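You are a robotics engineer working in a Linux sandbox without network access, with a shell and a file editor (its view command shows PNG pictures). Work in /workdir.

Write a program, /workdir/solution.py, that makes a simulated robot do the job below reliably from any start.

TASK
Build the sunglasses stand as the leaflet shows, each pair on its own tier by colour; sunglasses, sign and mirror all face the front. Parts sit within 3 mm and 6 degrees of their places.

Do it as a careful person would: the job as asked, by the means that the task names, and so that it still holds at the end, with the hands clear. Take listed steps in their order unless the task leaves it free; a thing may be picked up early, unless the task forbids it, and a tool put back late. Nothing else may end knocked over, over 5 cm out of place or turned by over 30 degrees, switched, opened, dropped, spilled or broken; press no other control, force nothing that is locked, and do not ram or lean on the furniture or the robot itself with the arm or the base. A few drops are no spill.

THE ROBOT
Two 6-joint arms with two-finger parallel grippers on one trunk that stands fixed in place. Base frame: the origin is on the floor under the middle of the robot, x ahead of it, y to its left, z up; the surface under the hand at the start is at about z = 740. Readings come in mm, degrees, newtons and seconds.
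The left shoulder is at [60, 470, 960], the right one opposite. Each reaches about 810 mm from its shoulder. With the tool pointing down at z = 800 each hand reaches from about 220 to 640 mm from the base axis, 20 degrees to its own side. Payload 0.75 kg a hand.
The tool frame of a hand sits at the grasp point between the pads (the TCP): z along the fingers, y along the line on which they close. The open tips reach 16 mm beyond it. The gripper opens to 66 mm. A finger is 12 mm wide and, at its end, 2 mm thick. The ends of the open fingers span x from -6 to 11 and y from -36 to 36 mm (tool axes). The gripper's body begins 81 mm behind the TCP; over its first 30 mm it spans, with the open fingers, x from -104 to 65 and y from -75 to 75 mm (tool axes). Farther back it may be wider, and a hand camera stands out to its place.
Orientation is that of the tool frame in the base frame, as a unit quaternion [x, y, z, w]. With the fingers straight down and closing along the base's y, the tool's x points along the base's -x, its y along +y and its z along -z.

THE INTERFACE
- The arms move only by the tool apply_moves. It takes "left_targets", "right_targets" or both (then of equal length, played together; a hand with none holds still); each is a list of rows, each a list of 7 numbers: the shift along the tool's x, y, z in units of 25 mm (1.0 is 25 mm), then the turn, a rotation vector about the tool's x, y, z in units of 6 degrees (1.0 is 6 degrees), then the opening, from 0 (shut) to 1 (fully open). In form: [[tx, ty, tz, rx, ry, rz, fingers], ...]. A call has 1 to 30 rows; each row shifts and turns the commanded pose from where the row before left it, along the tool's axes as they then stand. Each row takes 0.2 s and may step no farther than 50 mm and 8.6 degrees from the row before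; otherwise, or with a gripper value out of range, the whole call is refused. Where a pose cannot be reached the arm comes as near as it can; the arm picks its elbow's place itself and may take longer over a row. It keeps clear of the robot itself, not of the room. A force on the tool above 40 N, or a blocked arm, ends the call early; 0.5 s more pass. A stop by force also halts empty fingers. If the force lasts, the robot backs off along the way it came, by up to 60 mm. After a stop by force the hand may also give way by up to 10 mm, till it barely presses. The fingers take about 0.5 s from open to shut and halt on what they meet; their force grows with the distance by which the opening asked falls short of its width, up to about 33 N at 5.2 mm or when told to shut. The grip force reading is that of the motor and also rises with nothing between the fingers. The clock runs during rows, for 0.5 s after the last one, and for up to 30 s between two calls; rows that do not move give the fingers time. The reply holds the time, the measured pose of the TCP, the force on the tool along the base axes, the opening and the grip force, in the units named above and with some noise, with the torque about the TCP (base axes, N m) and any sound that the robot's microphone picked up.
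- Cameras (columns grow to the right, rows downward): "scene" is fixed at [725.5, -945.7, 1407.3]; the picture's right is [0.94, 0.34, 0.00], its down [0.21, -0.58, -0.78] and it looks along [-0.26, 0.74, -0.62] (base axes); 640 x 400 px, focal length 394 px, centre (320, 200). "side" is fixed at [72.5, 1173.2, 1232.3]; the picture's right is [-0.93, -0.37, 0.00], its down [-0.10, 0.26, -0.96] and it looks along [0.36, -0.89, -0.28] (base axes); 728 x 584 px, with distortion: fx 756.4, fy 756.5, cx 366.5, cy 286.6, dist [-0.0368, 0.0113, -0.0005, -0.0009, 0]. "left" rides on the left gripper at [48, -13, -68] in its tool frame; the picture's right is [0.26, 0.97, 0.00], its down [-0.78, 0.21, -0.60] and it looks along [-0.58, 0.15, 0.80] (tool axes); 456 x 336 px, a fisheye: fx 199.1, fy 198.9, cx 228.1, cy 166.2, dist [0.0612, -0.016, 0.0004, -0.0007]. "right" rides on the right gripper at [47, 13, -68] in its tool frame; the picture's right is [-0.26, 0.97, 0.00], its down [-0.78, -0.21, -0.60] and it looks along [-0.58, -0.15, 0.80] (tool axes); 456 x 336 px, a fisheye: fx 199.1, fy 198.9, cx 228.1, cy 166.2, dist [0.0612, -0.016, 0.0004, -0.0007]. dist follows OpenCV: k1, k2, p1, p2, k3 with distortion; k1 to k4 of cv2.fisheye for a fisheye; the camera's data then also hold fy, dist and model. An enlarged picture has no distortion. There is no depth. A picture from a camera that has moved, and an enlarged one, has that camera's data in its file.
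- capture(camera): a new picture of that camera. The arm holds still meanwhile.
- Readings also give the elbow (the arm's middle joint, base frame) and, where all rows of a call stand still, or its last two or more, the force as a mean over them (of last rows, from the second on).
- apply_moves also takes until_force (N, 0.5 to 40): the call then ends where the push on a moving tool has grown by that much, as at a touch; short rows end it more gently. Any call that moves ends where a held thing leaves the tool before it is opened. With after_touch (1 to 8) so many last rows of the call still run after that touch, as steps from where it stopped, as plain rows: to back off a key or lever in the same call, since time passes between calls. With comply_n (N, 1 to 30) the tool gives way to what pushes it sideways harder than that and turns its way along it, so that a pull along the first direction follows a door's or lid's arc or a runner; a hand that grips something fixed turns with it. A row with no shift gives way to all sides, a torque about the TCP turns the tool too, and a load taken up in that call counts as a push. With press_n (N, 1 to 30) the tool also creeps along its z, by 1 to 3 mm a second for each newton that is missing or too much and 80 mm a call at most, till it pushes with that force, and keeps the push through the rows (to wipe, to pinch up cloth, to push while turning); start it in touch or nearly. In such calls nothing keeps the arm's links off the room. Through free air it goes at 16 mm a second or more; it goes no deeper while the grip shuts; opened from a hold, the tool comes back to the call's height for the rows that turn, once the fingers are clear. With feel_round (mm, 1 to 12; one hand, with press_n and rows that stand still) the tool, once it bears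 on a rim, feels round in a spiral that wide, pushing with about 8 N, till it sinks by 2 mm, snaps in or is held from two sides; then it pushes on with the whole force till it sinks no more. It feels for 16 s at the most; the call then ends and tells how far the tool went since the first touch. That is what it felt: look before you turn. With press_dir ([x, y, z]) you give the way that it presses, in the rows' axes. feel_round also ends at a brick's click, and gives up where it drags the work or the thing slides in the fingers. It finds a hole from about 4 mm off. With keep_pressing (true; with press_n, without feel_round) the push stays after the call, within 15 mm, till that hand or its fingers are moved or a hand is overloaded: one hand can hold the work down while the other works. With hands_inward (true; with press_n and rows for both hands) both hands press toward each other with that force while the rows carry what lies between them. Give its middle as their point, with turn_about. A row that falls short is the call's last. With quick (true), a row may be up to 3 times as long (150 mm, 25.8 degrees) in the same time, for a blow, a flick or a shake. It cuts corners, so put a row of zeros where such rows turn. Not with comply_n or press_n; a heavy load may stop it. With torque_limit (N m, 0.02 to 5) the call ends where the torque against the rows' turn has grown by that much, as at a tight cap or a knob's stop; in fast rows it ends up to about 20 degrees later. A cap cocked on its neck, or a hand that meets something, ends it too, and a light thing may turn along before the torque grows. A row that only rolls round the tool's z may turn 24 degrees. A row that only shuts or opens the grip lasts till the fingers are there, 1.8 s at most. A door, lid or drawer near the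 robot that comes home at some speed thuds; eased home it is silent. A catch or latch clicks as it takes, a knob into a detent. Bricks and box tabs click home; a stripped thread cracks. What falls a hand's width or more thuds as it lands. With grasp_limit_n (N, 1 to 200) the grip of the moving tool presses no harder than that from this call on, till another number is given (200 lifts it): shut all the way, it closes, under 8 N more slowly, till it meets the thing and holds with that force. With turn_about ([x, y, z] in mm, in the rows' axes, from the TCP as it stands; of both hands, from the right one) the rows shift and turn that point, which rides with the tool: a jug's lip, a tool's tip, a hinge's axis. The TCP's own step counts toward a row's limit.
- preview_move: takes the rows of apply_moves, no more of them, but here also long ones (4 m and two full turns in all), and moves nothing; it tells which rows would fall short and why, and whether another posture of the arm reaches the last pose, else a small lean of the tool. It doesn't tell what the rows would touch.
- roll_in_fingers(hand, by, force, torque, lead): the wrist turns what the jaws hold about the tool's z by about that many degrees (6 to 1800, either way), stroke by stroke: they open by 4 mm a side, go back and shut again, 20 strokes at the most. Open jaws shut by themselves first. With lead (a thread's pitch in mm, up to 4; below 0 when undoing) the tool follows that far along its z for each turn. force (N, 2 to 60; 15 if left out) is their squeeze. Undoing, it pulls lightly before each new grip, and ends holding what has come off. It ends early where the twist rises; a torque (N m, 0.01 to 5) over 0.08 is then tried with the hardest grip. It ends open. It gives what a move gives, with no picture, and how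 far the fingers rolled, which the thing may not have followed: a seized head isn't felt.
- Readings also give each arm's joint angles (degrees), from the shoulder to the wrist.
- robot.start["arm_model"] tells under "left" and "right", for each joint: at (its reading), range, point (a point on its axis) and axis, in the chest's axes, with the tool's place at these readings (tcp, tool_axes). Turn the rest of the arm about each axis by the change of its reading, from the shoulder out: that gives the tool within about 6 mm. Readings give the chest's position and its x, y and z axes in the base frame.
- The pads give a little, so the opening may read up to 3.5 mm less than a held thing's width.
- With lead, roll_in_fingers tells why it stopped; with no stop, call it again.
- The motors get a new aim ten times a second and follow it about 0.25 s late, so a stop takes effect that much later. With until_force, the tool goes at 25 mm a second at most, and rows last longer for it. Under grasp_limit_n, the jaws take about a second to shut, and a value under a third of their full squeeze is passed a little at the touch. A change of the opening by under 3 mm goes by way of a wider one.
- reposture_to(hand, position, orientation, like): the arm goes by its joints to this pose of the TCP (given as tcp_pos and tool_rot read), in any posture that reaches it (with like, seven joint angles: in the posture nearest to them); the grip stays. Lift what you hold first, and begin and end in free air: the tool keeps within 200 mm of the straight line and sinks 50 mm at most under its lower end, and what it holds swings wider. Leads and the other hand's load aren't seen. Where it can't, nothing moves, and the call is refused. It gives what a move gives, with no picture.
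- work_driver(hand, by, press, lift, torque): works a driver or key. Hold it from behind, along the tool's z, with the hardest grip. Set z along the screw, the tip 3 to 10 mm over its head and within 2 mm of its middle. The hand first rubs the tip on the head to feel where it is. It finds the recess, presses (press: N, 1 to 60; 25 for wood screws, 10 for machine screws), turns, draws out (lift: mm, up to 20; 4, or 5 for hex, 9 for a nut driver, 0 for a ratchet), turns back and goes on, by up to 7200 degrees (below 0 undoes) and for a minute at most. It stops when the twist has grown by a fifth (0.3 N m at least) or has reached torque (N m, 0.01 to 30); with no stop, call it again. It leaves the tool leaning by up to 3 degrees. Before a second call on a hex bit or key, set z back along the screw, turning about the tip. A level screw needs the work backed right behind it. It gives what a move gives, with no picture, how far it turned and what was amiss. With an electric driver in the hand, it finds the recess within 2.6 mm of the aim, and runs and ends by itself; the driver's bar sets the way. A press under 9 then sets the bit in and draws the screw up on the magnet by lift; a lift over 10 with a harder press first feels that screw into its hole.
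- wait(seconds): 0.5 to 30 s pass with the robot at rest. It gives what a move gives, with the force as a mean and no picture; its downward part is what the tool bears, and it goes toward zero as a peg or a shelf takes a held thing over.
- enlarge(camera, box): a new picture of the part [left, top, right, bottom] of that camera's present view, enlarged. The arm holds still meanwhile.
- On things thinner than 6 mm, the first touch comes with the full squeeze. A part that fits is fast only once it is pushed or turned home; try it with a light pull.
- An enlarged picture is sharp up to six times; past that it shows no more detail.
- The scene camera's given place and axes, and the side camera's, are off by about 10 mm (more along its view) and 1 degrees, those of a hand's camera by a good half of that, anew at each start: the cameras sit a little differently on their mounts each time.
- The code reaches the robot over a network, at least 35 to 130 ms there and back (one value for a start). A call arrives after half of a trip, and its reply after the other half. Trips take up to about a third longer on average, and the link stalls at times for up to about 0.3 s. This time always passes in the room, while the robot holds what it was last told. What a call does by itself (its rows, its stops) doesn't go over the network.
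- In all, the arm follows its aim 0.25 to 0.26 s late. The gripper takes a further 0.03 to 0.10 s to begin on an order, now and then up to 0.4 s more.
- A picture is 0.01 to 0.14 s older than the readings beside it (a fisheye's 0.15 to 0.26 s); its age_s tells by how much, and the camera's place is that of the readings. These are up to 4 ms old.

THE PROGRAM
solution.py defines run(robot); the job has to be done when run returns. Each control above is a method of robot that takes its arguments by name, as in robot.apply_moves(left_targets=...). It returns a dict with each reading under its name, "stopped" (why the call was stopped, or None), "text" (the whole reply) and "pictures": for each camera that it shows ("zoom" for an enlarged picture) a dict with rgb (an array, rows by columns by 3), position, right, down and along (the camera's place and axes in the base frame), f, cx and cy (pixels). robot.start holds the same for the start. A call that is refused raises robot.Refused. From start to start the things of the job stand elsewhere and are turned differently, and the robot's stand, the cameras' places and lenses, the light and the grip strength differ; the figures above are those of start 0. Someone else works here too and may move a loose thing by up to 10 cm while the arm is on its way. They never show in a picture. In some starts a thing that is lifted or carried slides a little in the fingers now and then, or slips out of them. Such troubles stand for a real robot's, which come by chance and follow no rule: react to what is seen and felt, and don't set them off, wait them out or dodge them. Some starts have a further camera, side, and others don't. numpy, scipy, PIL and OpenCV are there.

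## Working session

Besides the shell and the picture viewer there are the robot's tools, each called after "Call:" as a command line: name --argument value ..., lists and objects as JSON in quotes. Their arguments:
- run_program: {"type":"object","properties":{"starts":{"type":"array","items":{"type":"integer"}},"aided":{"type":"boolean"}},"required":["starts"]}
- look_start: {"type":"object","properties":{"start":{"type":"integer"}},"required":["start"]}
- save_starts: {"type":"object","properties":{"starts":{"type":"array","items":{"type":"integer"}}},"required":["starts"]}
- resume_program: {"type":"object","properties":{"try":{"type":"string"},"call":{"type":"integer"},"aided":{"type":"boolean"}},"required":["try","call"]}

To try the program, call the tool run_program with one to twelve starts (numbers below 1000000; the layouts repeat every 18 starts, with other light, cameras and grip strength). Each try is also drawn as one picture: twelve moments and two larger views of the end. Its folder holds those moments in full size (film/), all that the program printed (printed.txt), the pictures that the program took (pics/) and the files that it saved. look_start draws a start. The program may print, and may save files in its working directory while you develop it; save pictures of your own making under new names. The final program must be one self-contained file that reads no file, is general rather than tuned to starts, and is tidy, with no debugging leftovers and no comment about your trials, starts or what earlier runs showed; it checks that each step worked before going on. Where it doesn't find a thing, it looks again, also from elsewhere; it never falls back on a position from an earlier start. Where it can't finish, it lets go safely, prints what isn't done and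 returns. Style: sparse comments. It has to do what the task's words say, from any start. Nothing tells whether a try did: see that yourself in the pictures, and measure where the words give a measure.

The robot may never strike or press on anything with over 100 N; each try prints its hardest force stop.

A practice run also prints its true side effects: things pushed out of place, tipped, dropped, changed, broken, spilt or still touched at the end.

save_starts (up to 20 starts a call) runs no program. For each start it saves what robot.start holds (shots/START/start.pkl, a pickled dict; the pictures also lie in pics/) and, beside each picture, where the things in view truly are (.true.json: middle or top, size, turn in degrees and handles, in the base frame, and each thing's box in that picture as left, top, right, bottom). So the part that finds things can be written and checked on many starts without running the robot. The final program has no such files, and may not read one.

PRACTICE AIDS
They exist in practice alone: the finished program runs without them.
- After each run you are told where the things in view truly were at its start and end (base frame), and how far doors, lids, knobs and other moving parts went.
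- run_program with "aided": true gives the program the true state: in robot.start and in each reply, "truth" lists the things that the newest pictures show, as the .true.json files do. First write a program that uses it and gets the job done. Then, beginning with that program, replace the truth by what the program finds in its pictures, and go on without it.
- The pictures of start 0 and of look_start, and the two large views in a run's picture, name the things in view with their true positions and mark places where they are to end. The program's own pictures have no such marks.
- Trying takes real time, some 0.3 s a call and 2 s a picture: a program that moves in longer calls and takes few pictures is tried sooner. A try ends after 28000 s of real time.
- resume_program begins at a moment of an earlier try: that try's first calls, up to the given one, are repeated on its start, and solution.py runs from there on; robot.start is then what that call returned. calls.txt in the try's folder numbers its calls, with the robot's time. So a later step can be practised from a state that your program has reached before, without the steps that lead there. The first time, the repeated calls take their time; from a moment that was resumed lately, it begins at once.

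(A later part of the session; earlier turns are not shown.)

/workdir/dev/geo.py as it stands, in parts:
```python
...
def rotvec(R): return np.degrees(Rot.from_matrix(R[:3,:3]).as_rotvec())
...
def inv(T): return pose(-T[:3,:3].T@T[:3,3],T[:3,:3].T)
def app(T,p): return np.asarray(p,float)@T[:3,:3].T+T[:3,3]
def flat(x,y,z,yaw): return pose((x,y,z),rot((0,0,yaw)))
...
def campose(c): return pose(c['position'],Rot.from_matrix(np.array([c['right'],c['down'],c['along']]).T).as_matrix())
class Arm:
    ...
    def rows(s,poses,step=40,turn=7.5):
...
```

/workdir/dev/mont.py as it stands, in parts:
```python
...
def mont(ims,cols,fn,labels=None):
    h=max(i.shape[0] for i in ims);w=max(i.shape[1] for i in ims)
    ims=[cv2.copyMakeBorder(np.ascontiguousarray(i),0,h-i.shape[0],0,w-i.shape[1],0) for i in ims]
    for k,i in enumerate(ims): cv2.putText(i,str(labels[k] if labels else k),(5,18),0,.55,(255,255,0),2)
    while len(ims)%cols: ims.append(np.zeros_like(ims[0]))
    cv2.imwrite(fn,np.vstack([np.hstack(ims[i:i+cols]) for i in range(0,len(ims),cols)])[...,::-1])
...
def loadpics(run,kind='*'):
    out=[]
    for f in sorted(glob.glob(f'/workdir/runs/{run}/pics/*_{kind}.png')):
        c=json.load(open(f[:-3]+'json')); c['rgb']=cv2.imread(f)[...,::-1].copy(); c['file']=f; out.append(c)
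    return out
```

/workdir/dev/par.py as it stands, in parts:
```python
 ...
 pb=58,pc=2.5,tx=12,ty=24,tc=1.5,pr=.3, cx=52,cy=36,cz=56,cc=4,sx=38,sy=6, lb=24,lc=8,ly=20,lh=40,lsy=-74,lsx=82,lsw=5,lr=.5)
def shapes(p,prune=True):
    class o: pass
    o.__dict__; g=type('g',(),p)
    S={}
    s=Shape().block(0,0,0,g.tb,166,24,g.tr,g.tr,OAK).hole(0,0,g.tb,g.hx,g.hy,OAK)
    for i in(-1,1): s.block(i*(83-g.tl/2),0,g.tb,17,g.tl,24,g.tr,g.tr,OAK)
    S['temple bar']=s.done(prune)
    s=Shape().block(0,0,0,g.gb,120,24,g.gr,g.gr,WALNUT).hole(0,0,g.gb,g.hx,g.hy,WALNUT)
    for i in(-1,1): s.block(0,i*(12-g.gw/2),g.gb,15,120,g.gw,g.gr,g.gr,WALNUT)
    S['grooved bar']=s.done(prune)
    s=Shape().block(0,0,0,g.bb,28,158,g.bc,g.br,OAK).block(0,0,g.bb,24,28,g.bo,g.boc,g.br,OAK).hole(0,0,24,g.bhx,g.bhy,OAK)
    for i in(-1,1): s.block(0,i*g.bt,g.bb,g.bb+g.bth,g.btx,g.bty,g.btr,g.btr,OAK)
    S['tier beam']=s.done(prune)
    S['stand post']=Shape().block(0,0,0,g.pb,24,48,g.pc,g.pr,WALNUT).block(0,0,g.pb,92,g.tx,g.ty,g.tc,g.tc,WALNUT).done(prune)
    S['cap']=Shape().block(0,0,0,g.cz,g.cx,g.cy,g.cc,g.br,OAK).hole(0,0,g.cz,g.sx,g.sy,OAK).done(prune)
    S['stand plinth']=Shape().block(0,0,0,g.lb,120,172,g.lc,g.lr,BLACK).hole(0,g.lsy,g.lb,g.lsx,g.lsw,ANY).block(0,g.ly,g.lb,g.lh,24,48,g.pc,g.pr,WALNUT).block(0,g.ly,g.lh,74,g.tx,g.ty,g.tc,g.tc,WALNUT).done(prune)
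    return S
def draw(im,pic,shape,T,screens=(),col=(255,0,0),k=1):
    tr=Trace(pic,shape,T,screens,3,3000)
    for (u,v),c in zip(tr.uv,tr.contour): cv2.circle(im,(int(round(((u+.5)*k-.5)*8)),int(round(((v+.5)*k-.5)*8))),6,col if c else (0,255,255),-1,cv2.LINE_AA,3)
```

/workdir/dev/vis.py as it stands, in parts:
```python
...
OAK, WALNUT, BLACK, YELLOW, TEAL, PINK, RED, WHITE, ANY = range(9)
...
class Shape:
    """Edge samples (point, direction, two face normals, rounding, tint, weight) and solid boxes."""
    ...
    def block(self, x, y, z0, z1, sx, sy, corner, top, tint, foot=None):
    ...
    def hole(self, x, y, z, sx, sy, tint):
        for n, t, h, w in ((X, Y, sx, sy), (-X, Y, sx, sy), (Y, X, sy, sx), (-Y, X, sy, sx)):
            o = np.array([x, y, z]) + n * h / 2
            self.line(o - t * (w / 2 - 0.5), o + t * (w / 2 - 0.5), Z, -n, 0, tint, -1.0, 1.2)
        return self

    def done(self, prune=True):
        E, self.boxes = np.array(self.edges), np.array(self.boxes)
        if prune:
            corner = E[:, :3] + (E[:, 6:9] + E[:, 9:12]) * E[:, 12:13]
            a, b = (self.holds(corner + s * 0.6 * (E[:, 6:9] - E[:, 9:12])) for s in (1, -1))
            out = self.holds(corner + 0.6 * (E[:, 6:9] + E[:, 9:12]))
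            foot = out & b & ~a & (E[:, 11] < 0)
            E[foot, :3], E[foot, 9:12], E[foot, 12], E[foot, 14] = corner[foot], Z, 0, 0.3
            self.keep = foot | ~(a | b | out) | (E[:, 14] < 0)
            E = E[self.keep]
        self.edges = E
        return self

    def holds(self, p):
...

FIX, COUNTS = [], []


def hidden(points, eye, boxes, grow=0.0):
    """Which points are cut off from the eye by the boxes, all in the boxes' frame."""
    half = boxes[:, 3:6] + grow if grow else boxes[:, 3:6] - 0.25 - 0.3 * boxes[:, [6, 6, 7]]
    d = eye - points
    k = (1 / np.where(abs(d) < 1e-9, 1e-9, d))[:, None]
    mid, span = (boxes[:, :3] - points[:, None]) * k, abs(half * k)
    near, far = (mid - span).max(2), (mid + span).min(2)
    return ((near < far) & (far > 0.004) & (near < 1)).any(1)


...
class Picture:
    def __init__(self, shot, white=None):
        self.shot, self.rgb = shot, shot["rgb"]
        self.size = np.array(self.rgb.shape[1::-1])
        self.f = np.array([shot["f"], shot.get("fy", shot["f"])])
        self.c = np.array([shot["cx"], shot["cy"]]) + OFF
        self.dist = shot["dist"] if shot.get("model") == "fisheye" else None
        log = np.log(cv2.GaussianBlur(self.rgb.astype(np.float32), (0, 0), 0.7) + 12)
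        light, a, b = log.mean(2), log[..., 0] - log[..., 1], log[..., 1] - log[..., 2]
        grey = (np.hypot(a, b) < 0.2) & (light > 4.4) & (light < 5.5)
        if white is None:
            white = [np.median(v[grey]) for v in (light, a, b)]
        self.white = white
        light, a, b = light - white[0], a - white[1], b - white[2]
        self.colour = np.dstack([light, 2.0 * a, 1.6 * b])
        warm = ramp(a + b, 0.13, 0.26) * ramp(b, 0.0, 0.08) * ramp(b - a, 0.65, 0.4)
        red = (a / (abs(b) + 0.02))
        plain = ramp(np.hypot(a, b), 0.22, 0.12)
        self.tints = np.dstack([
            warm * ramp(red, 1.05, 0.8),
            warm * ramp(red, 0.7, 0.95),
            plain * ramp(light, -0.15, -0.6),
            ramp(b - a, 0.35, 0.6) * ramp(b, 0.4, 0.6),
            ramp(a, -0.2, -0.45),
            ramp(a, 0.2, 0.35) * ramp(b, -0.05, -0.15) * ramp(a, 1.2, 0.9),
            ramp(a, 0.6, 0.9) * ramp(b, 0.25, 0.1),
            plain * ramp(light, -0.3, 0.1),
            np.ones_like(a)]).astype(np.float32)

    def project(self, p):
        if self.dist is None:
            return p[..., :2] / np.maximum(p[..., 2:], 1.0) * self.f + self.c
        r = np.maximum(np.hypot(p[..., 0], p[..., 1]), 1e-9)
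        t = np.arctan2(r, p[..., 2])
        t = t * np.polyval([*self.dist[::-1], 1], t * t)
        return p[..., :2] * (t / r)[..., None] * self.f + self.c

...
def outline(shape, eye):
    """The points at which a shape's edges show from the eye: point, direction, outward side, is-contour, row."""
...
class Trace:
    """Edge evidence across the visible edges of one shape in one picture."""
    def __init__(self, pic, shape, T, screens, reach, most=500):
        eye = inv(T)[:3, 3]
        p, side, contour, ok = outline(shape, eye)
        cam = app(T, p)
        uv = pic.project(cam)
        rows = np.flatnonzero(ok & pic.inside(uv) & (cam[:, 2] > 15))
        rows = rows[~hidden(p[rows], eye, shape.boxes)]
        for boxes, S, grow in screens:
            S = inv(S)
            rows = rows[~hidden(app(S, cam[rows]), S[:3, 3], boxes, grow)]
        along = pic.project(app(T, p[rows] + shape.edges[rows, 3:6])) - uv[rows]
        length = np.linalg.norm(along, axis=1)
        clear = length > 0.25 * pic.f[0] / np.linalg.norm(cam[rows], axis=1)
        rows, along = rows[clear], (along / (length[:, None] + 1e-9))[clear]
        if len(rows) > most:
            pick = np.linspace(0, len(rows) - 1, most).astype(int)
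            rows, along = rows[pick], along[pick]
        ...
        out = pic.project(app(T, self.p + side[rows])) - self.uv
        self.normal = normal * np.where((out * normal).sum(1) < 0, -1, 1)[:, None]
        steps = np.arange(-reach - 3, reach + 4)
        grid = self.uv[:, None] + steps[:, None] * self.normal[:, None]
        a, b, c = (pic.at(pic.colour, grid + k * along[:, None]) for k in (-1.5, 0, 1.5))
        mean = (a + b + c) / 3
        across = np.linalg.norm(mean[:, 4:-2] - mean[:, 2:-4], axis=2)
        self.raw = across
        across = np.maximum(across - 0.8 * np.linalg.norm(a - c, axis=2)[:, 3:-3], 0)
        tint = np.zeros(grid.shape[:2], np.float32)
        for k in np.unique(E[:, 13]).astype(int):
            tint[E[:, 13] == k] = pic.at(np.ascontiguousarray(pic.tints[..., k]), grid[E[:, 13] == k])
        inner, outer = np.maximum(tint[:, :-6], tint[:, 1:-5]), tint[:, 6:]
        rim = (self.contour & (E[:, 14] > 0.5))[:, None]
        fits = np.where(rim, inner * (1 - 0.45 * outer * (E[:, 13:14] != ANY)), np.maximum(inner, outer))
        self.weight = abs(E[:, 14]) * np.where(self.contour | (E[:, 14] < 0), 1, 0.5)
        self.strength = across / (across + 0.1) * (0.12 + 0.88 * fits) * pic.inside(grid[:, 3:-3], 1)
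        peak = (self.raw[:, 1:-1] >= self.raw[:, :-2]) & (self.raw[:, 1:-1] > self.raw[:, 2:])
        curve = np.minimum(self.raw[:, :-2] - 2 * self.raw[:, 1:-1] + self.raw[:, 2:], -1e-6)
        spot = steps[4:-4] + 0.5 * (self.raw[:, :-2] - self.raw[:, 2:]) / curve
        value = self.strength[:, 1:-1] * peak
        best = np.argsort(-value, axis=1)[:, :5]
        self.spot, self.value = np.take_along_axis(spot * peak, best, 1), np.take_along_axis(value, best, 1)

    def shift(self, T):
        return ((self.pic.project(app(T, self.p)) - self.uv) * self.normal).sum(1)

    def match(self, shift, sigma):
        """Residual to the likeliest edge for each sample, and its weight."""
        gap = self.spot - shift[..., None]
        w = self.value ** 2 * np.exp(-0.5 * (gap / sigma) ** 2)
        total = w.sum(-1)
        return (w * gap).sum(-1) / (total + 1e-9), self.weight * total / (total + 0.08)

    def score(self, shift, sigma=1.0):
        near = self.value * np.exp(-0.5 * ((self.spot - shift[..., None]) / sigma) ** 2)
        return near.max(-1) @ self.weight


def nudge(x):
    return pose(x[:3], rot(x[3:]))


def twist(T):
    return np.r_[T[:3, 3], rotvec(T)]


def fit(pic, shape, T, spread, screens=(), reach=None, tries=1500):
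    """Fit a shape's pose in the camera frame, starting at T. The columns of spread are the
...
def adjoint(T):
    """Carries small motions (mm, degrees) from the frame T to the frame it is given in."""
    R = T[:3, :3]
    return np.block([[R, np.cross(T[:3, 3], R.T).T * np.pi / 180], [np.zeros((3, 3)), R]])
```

View /workdir/v/m0.png

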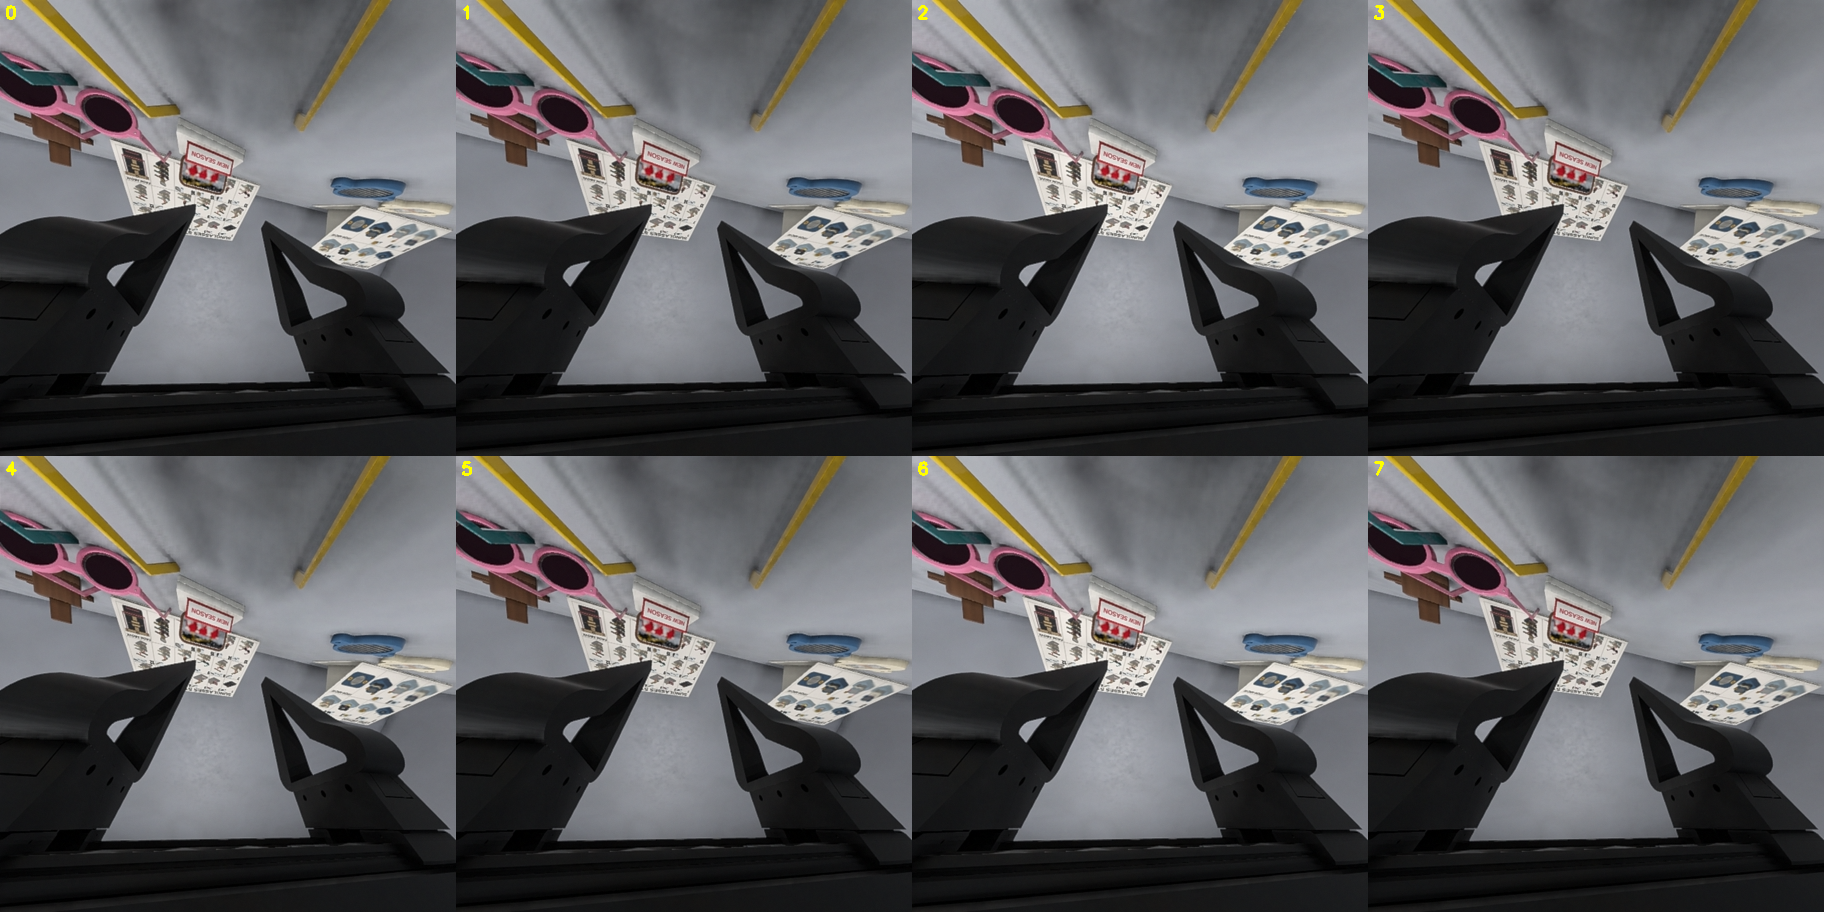

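View /workdir/v/m1.png

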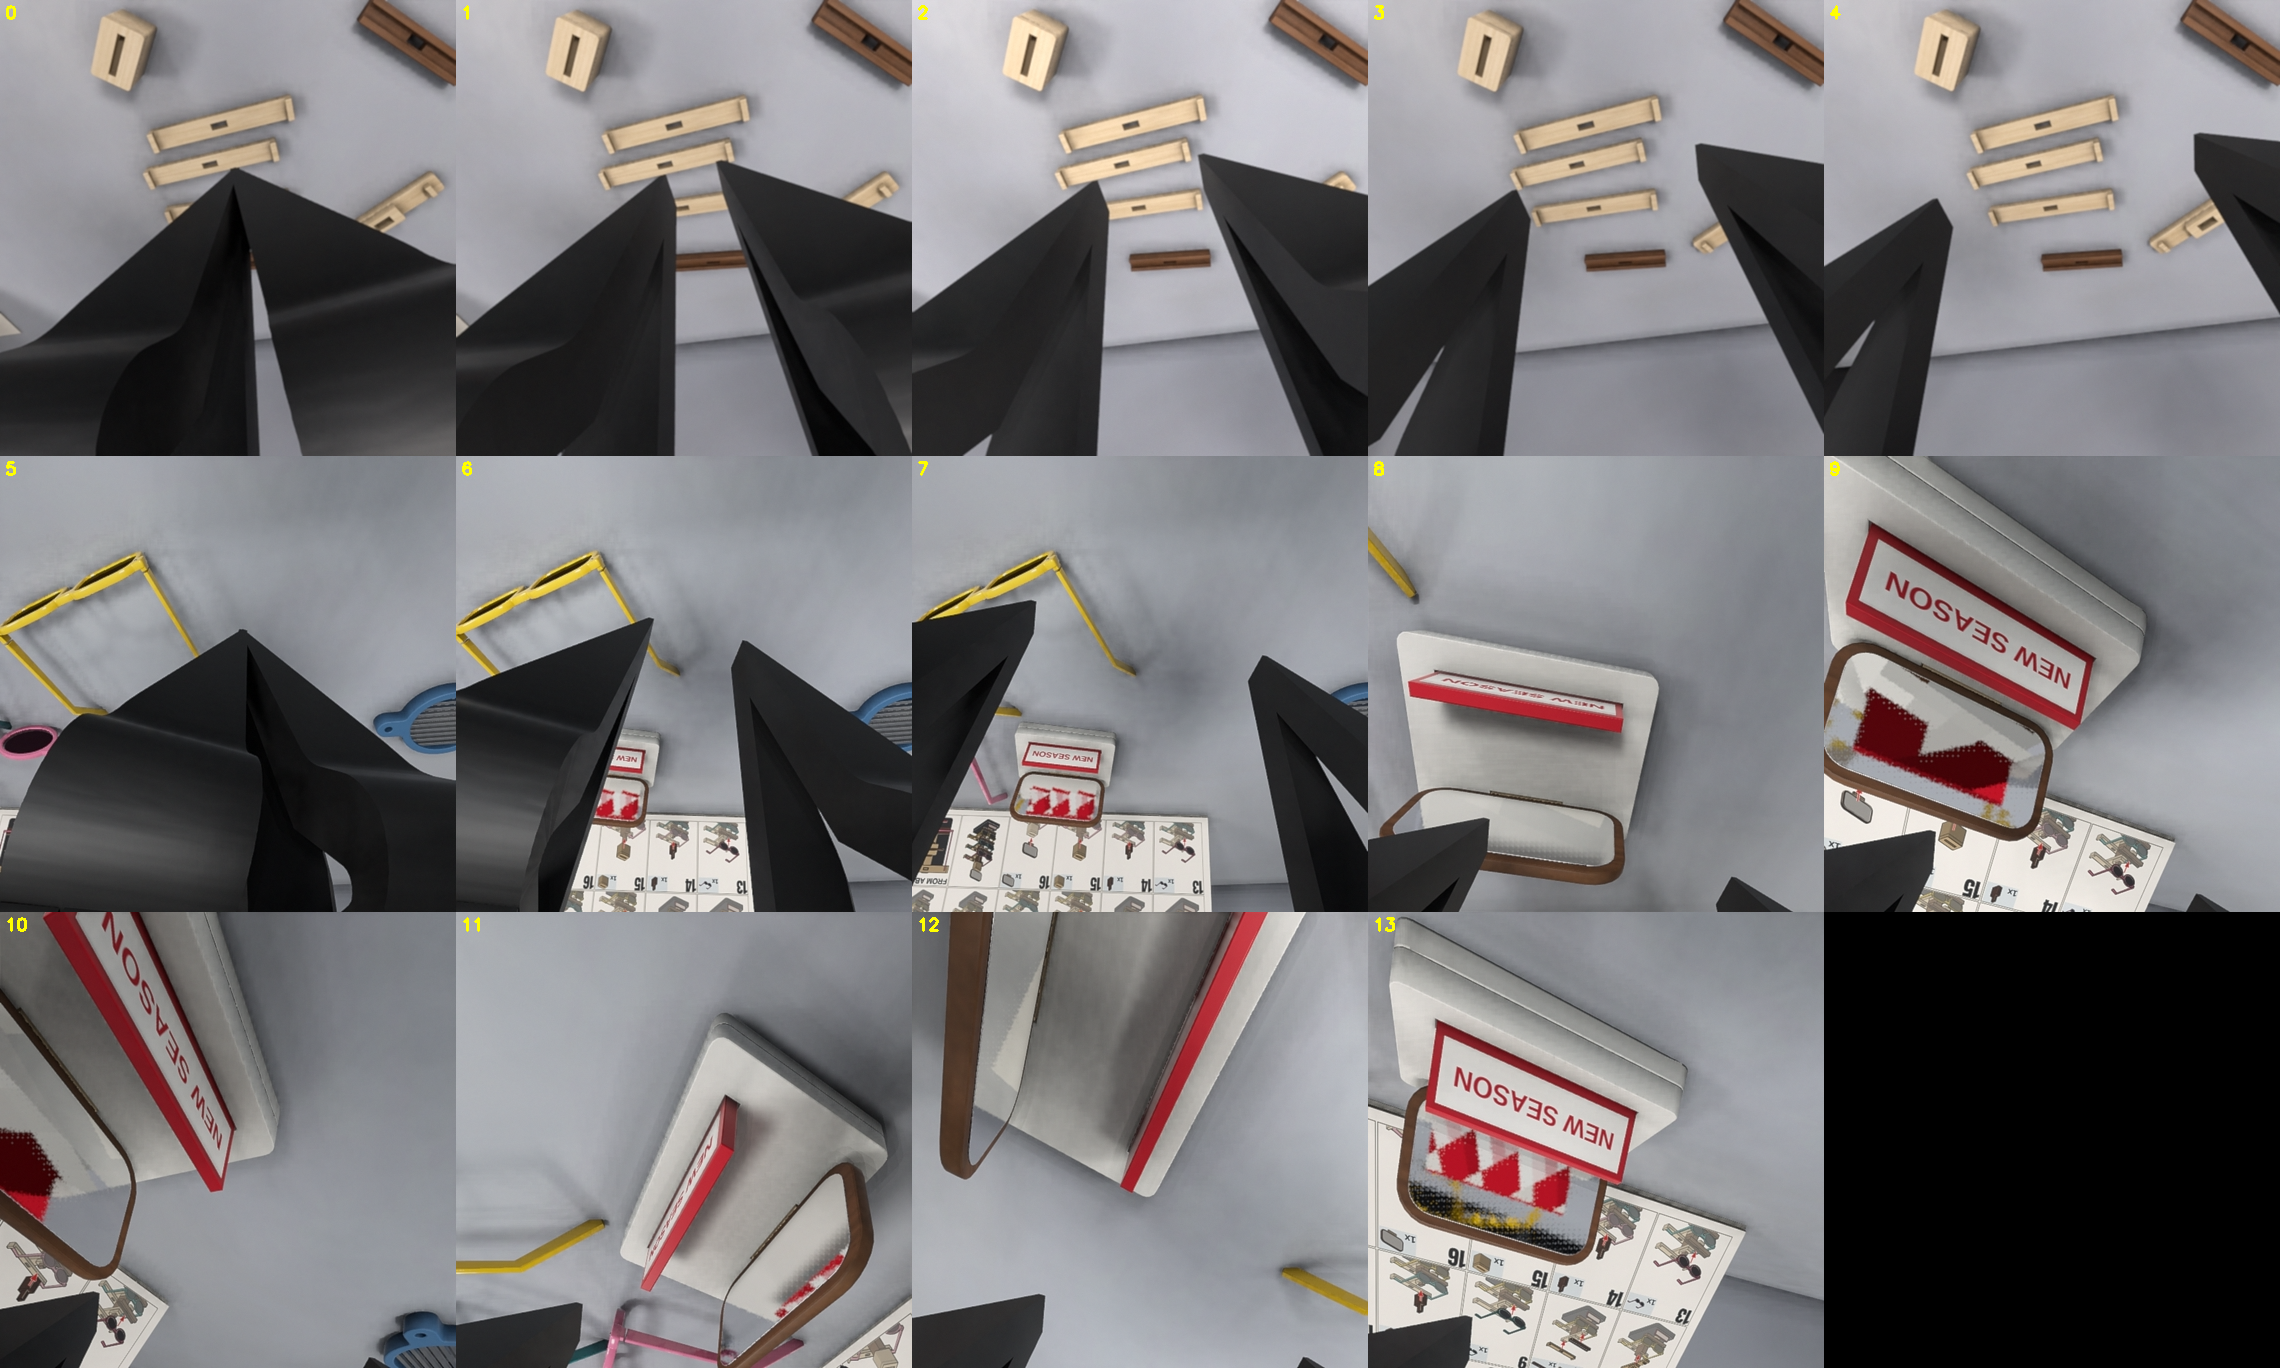

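```bash
cd /workdir/dev; cat > ba.py <<'E'
from par import *;from mont import *;import pickle,vis
def build(mk,p,ref=None):
    if ref is None:
        vis.COUNTS.clear(); s=mk(p,True); s.counts=list(vis.COUNTS); return s
    vis.FIX[:]=ref.counts; s=mk(p,False); vis.FIX.clear()
    if hasattr(ref,'keep'):
        E=s.edges[ref.keep]; foot=ref.edges[:,14]==0.3
        E[foot,:3]+=(E[foot,6:9]+E[foot,9:12])*E[foot,12:13]; E[foot,9:12]=Z;E[foot,12]=0; s.edges=E
    return s
def adjust(mk,p,names,views,sigmas=(6,5,4,3,3,2,2,1.5,1.5,1,1,1),prior=1.5,scr=None,priors=None):
    p=dict(p); p0=dict(p); k=len(names)
    for sg in sigmas:
        s=build(mk,p); alt=[build(mk,{**p,n:p[n]+.02},s) for n in names]
        N=k+6*len(views); H=np.zeros((N,N)); g=np.zeros(N); sc=[]
        for i,v in enumerate(views):
            pic,T=v[:2]; tr=Trace(pic,s,T,v[2] if len(v)>2 else (),int(3*sg+3),900); eye=inv(T)[:3,3]
            J=np.zeros((tr.n,N))
            for j,a in enumerate(alt): J[:,j]=((pic.project(app(T,outline(a,eye)[0][tr.rows]))-tr.uv)*tr.normal).sum(1)/.02
            J[abs(J)>60]=0
            for j in range(6): J[:,k+6*i+j]=tr.shift(T@nudge(.01*np.eye(6)[j]))*100
            r,w=tr.match(np.zeros(tr.n),sg); H+=(J.T*w)@J/sg**2; g+=(J.T*w)@r/sg**2; sc.append(tr.score(np.zeros(tr.n))/tr.weight.sum())
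            if priors:
                Tp,W=priors[i]; sl=slice(k+6*i,k+6*i+6); H[sl,sl]+=W; g[sl]+=W@twist(inv(T)@Tp)
        H+=np.eye(N)*.3; H[:k,:k]+=np.eye(k)/prior**2; g[:k]+=np.array([p0[n]-p[n] for n in names])/prior**2
        d=np.linalg.solve(H,g)*1.2
        for j,n in enumerate(names): p[n]+=d[j]
        for i,v in enumerate(views): v[1]=v[1]@nudge(d[k+6*i:k+6*i+6])
    sd=np.sqrt(np.diag(np.linalg.inv(H)))
    print(' '.join(f'{n}={p[n]:.2f}({sd[j]:.2f})' for j,n in enumerate(names)),np.round(sc,2))
    return p
def show(s,views,fn,cols=4,k=1):
    ims=[]
    for v in views:
        im=cv2.resize(v[0].rgb,None,fx=k,fy=k,interpolation=cv2.INTER_CUBIC); draw(im,v[0],s,v[1],v[2] if len(v)>2 else (),k=k); ims.append(im)
    if fn: mont(ims,cols,fn)
    return ims
E
python3 - <<'E'
s=open('par.py').read()
a=s.index('def shapes');b=s.index('def draw')
s=s[:a]+'''def maker(name):
  def mk(p,prune=True):
    g=type('g',(),p)
    if name=='temple bar':
        s=Shape().block(0,0,0,g.tb,166,24,g.tr,g.tr,OAK).hole(0,0,g.tb,g.hx,g.hy,OAK)
        for i in(-1,1): s.block(i*(83-g.tl/2),0,g.tb,17,g.tl,24,g.tr,g.tr,OAK)
    if name=='grooved bar':
        s=Shape().block(0,0,0,g.gb,120,24,g.gr,g.gr,WALNUT).hole(0,0,g.gb,g.hx,g.hy,WALNUT)
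        for i in(-1,1): s.block(0,i*(12-g.gw/2),g.gb,15,120,g.gw,g.gr,g.gr,WALNUT)
    if name=='tier beam':
        s=Shape().block(0,0,0,g.bb,28,158,g.bc,g.br,OAK).block(0,g.boy,g.bb,24,g.bw,g.bo,g.boc,g.br,OAK).hole(0,g.boy,24,g.bhx,g.bhy,OAK)
        for i in(-1,1): s.block(0,i*g.bt+g.bt0,g.bb,g.bb+g.bth,g.btx,g.bty,g.btr,g.btr,OAK)
    if name=='stand post': s=Shape().block(0,0,0,g.pb,24,48,g.pc,g.pr,WALNUT).block(0,0,g.pb,92,g.tx,g.ty,g.tc,g.tc2,WALNUT)
    if name=='cap': s=Shape().block(0,0,0,g.cz,g.cx,g.cy,g.cc,g.br,OAK).hole(0,0,g.cz,g.sx,g.sy,OAK)
    if name=='stand plinth': s=Shape().block(0,0,0,g.lb,120,172,g.lc,g.lr,BLACK).hole(0,g.lsy,g.lb,g.lsx,g.lsw,ANY).block(0,g.ly,g.lb,g.lh,g.lx,g.lyy,g.pc,g.pr,WALNUT).block(0,g.ly,g.lh,74,g.tx,g.ty,g.tc,g.tc2,WALNUT)
    return s.done(prune)
  return mk
P.update(boy=0,bw=27,bt0=0,tc2=1.5,lx=24,lyy=48)
NAMES=['temple bar','grooved bar','tier beam','stand post','cap','stand plinth']
def shapes(p): return {n:maker(n)(p) for n in NAMES}
'''+s[b:]
open('par.py','w').write(s)
E
cat > t2.py <<'E'
from ba import *
out=pickle.load(open('t1.pkl','rb'));L=loadpics('004_start0','zoom')[:23]
white=Picture(loadpics('004_start0','right')[0]).white
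P.update(pb=56,bt=66,bty=7,btx=17,bw=26,bo=46,ly=18,lh=38,ty=22,tx=11.5)
ims=[]
for n,names in (('temple bar','tb tl tr hx hy'),('grooved bar','gb gw gr hx hy'),('tier beam','bb bc br boy bw bo boc bhx bhy bt bt0 bth btx bty btr'),('stand post','pb pc pr tx ty tc tc2'),('stand plinth','lb lc lr lsy lsx lsw ly lh lx lyy tx ty')):
    V=[[Picture(l,white),o[1]] for l,o in zip(L,out) if o[0]==n]
    P=adjust(maker(n),P,names.split(),V,sigmas=(8,8,6,6,5,5,4,4,3,3,2,2,1.5,1.5,1,1,1))
    if n in('tier beam','stand post','stand plinth'): ims+=show(maker(n)(P),V,None)
mont(ims,4,'/workdir/v/z.png'); pickle.dump(P,open('P.pkl','wb'))
E
python3 t2.py
```

```text
tb=9.85(0.12) tl=7.03(0.17) tr=0.76(0.16) hx=18.73(0.14) hy=7.60(0.08) [0.77 0.67 0.67 0.66]
gb=10.38(0.06) gw=6.41(0.03) gr=0.67(0.07) hx=18.94(0.12) hy=7.38(0.08) [0.65 0.55 0.63 0.6 ]
bb=11.26(0.12) bc=3.07(0.84) br=0.82(0.21) boy=-0.36(0.29) bw=25.05(0.07) bo=48.19(0.15) boc=2.82(0.32) bhx=12.61(0.11) bhy=22.78(0.12) bt=69.13(0.24) bt0=-0.41(0.21) bth=4.52(0.30) btx=26.71(0.20) bty=12.54(0.43) btr=0.16(0.74) [0.56 0.6  0.56 0.52]
pb=54.43(0.12) pc=1.68(0.19) pr=-0.17(0.20) tx=11.81(0.12) ty=21.73(0.10) tc=-0.49(0.24) tc2=-0.14(0.23) [0.63 0.66 0.49 0.69]
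lb=22.69(0.24) lc=7.92(1.05) lr=-2.46(0.60) lsy=-74.00(1.16) lsx=82.00(1.16) lsw=5.00(1.16) ly=26.03(0.14) lh=37.00(0.13) lx=24.44(0.11) lyy=48.51(0.15) tx=11.93(0.08) ty=22.15(0.11) [0.6  0.61 0.62 0.14]
```

View /workdir/v/z.png

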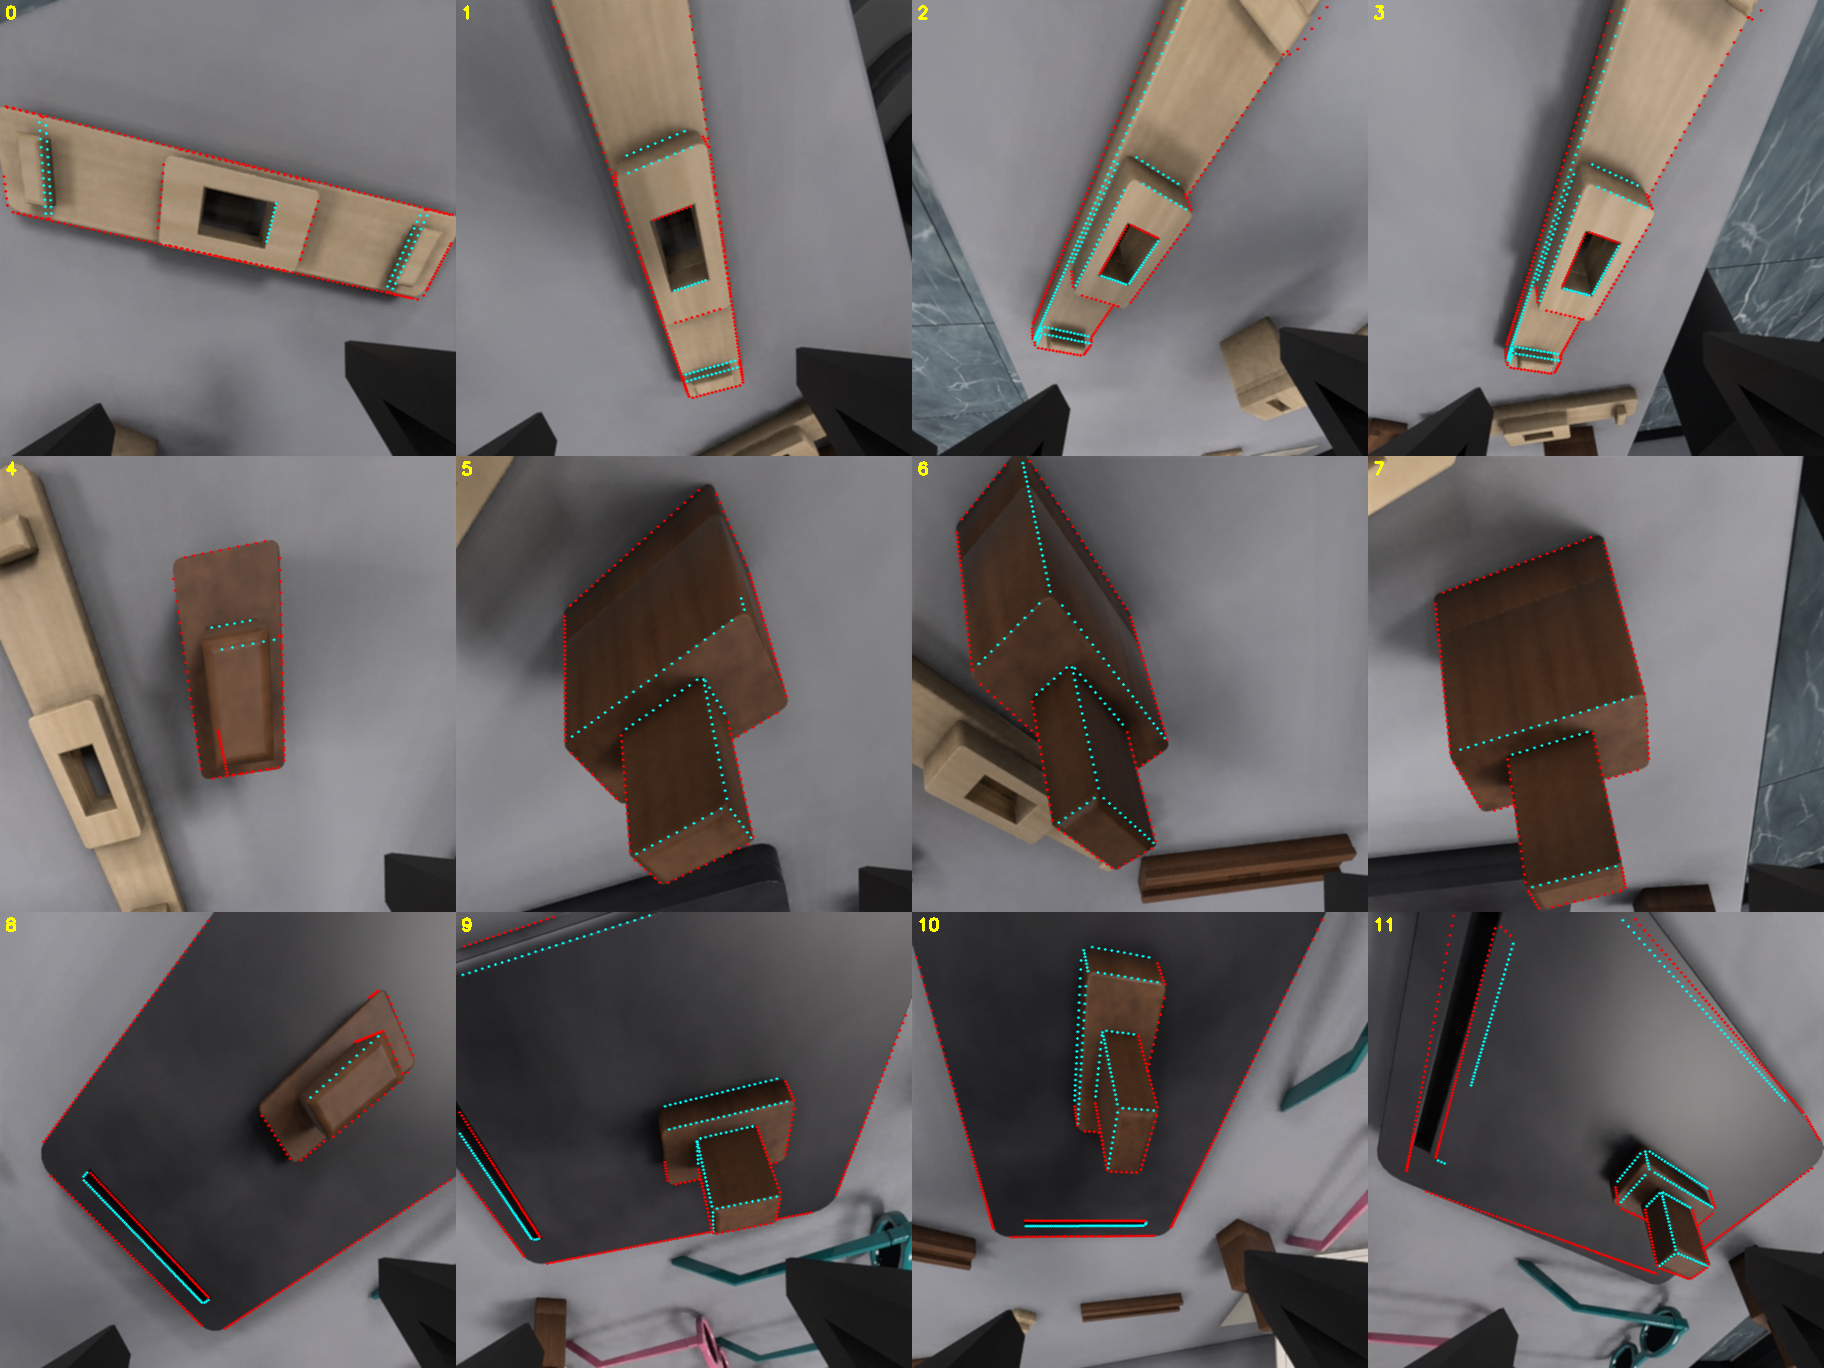

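```bash
cd /workdir/dev; python3 - <<'E'
s=open('vis.py').read()
s=s.replace('''        self.edges = E
        return self
''','''        self.edges, self.solids = E, [(self.boxes, np.eye(4))]
        return self
''')
s=s.replace('''FIX, COUNTS = [], []
''','''FIX, COUNTS = [], []


def join(members):
    whole = Shape()
    whole.solids = [(boxes, T @ S) for shape, T in members for boxes, S in shape.solids]
    whole.edges = np.vstack([np.c_[app(T, s.edges[:, :3]), (s.edges[:, 3:12].reshape(-1, 3) @ T[:3, :3].T).reshape(-1, 9),
                                   s.edges[:, 12:]] for s, T in members])
    return whole
''')
s=s.replace('''        rows = rows[~hidden(p[rows], eye, shape.boxes)]
        for boxes, S, grow in screens:
''','''        rows = rows[::max(1, len(rows) // (2 * most))]
        for boxes, S, grow in [(b, T @ S, 0) for b, S in shape.solids] + list(screens):
''')
s=s.replace("0.25 - 0.3 * boxes[:, [6, 6, 7]]","0.25 - 0.3 * np.maximum(boxes[:, [6, 6, 7]], 0)")
s=s.replace('''        log = np.log(cv2.GaussianBlur(self.rgb.astype(np.float32), (0, 0), 0.7) + 12)
''','''        smooth = cv2.GaussianBlur(self.rgb.astype(np.float32), (0, 0), 0.7)
        log = np.log(smooth + 12)
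''')
s=s.replace('''        self.colour = np.dstack([light, 2.0 * a, 1.6 * b])
''','''        R, G, B = np.moveaxis(smooth * np.exp([-white[1], 0, white[2]]).astype(np.float32), 2, 0)
        self.colour = np.dstack([(R + G + B) / 3, 2.0 * (R - G), 1.6 * (G - B)])
''')
s=s.replace('''        across = np.maximum(across - 0.8 * np.linalg.norm(a - c, axis=2)[:, 3:-3], 0)
''','''        across = np.maximum(across - 0.8 * np.linalg.norm(a - c, axis=2)[:, 3:-3], 0) / (mean[:, 3:-3, 0] + 25)
''')
s=s.replace("across / (across + 0.1)","across / (across + 0.08)")
open('vis.py','w').write(s)
E
cat > t3.py <<'E'
from ba import *
P.update(tb=10,tl=7,hx=18.6,hy=7.6,gb=10,gw=6.4,bb=11.5,bw=24,bo=48,bhx=12.6,bhy=22.6,bt=67,btx=18,bty=7,bth=9,btr=.8,pb=54,pc=2,pr=.2,tx=12,ty=22,tc=.3,tc2=.8,lb=22,ly=26,lh=36,lr=.3)
pickle.dump(P,open('P.pkl','wb'))
S=shapes(P)
th=json.load(open('/workdir/shots/0/pics/000_scene.true.json'))['things']
G=join([(S[t['name']],flat(*t['centre'][:2],740,t['yaw'])) for t in th if t['name'] in S])
res={}
for st in (0,18,36):
    D=pickle.load(open(f'/workdir/runs/006_start{st}/log.pkl','rb'))
    for l in D['log']:
        if l['name']!='any': continue
        pic=Picture(l['pic']); C=campose(l['pic']); T0=inv(C)
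        f=fit(pic,G,T0,adjoint(C)@np.diag([7,7,7,3,3,3.]),tries=4000)
        if f is None: continue
        Ct=inv(f.T); cov=adjoint(f.T)@f.cov@adjoint(f.T).T
        res.setdefault((st,l['arm']),[]).append(dict(q=l['q'],T=l['T'],C=C,Ct=Ct,cov=cov,score=f.score,n=f.trace.n,cmd=l['cmd']))
pickle.dump(res,open('t3.pkl','wb'))
for k,v in res.items():
    print(k,np.round([r['score'] for r in v],2))
for r in res[(0,'right')][:14]: print(r['q'],np.round(r['Ct'][:3,3]-r['C'][:3,3],1),np.round(rotvec(inv(r['C'])@r['Ct']),1),np.round(np.sqrt(np.diag(r['cov'])),2))
E
time python3 t3.py
```

```text
(0, 'right') [0.43 0.47 0.41 0.41 0.48 0.46 0.45 0.42 0.49 0.44 0.4  0.58 0.42 0.5
 0.45 0.58 0.48 0.37 0.46 0.42 0.52 0.47 0.48 0.45 0.5  0.41 0.52 0.47
 0.43 0.46 0.43 0.51 0.54 0.42 0.45 0.43 0.43 0.62 0.41 0.44 0.51 0.38
 0.59 0.39 0.45]
(0, 'left') [0.34 0.48 0.31 0.4  0.28 0.39 0.3  0.22 0.22 0.31 0.36 0.4  0.12 0.4
 0.36 0.24 0.39 0.31 0.32 0.42 0.43 0.41 0.52 0.44 0.4 ]
(18, 'right') [0.46 0.49 0.44 0.44 0.54 0.49 0.47 0.44 0.51 0.48 0.43 0.59 0.42 0.52
 0.46 0.58 0.48 0.41 0.45 0.44 0.54 0.47 0.48 0.46 0.52 0.42 0.54 0.52
 0.45 0.48 0.43 0.52 0.57 0.44 0.47 0.43 0.43 0.61 0.42 0.46 0.53 0.4
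 0.61 0.41 0.46]
(18, 'left') [0.32 0.33 0.27 0.45 0.31 0.38 0.24 0.24 0.25 0.36 0.26 0.46 0.22 0.41
 0.39 0.3  0.4  0.15 0.33 0.42 0.47 0.48 0.46 0.44 0.45]
(36, 'right') [0.43 0.5  0.44 0.4  0.52 0.52 0.46 0.45 0.53 0.48 0.33 0.59 0.45 0.52
 0.45 0.61 0.5  0.41 0.48 0.42 0.55 0.47 0.52 0.49 0.49 0.44 0.55 0.52
 0.45 0.46 0.4  0.56 0.56 0.47 0.43 0.49 0.43 0.65 0.42 0.46 0.55 0.41
 0.61 0.4  0.46]
(36, 'left') [0.35 0.47 0.33 0.37 0.28 0.36 0.3  0.23 0.24 0.33 0.37 0.38 0.13 0.4
 0.31 0.22 0.38 0.29 0.29 0.39 0.4  0.41 0.5  0.44 0.38]
[ 44.8  42.8  53.3   2.9  82.6 -66.7] [ 2.3  9.3 -3.9] [ 4.  -1.9 -1. ] [0.84 1.06 0.96 0.33 0.17 0.13]
[43.8 37.1 56.2 -0.2 97.   0. ] [-1.9  3.8 -7.4] [-1.5 -4.2 -0.8] [1.01 1.16 0.79 0.2  0.16 0.08]
[ 22.5  31.4  68.1   2.6  80.2 -61.8] [ 3.5  6.5 -3.5] [ 3.4 -2.5 -1.3] [1.52 1.23 0.73 0.27 0.25 0.13]
[  2.3   4.  105.1  -0.3  70.1  17.6] [-0.2  0.3 -5.9] [-2.5 -2.  -1.8] [2.34 2.16 1.15 0.29 0.38 0.15]
[  -1.7   32.5   64.2   28.9   99.2 -117.3] [-1.1  8.  -6.4] [5.  0.1 2.6] [2.03 0.99 0.93 0.2  0.27 0.19]
[ 35.1  20.3  94.6 -35.9  53.   76.6] [ 1.5  6.9 -1.6] [-3.1  2.2  0.1] [2.75 2.03 0.99 0.3  0.34 0.24]
[ -8.3   6.2  95.7  17.8  79.  -93.6] [ 2.1  2.  -4. ] [ 4.5 -0.6 -0. ] [1.58 1.16 0.98 0.2  0.2  0.14]
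[ -2.2  39.7  44.3  -3.5 102.2 -31. ] [-0.6  4.4 -4.1] [ 0.8 -4.5 -0.5] [1.93 2.45 1.02 0.4  0.25 0.22]
[ 47.6  29.1  66.5 -23.8  70.2  58. ] [ 0.9  7.4 -3.8] [-3.6  0.1  0.1] [2.23 1.85 1.24 0.26 0.24 0.19]
[ 37.3   5.3  94.2 -25.4  69.9  68.3] [2.4 5.5 0.1] [-3.7  0.8  0.4] [4.36 3.48 1.43 0.39 0.43 0.3 ]
[ 36.7  42.6  51.7  -1.7  86.8 -49.3] [ 0.2  7.9 -4.2] [ 2.6 -3.5 -1.3] [1.34 1.33 0.86 0.33 0.23 0.11]
[ 51.4   9.6  81.4   7.5  82.8 -48.5] [ 4.8  6.2 -1.3] [ 2.6 -2.5 -1.2] [1.69 2.4  2.22 0.44 0.24 0.17]
[ -25.7   -6.6  112.2   27.8   80.5 -104.4] [ 1.7  0.  -4.3] [4.8 0.2 0.8] [1.66 1.38 1.12 0.22 0.2  0.16]
[ -10.8   -6.9  114.2   33.4   79.6 -106. ] [ 1.3  1.9 -4.6] [4.9 0.5 1. ] [1.47 1.29 1.06 0.22 0.19 0.16]
real	0m17.952s
user	0m34.968s
sys	0m0.464s
```

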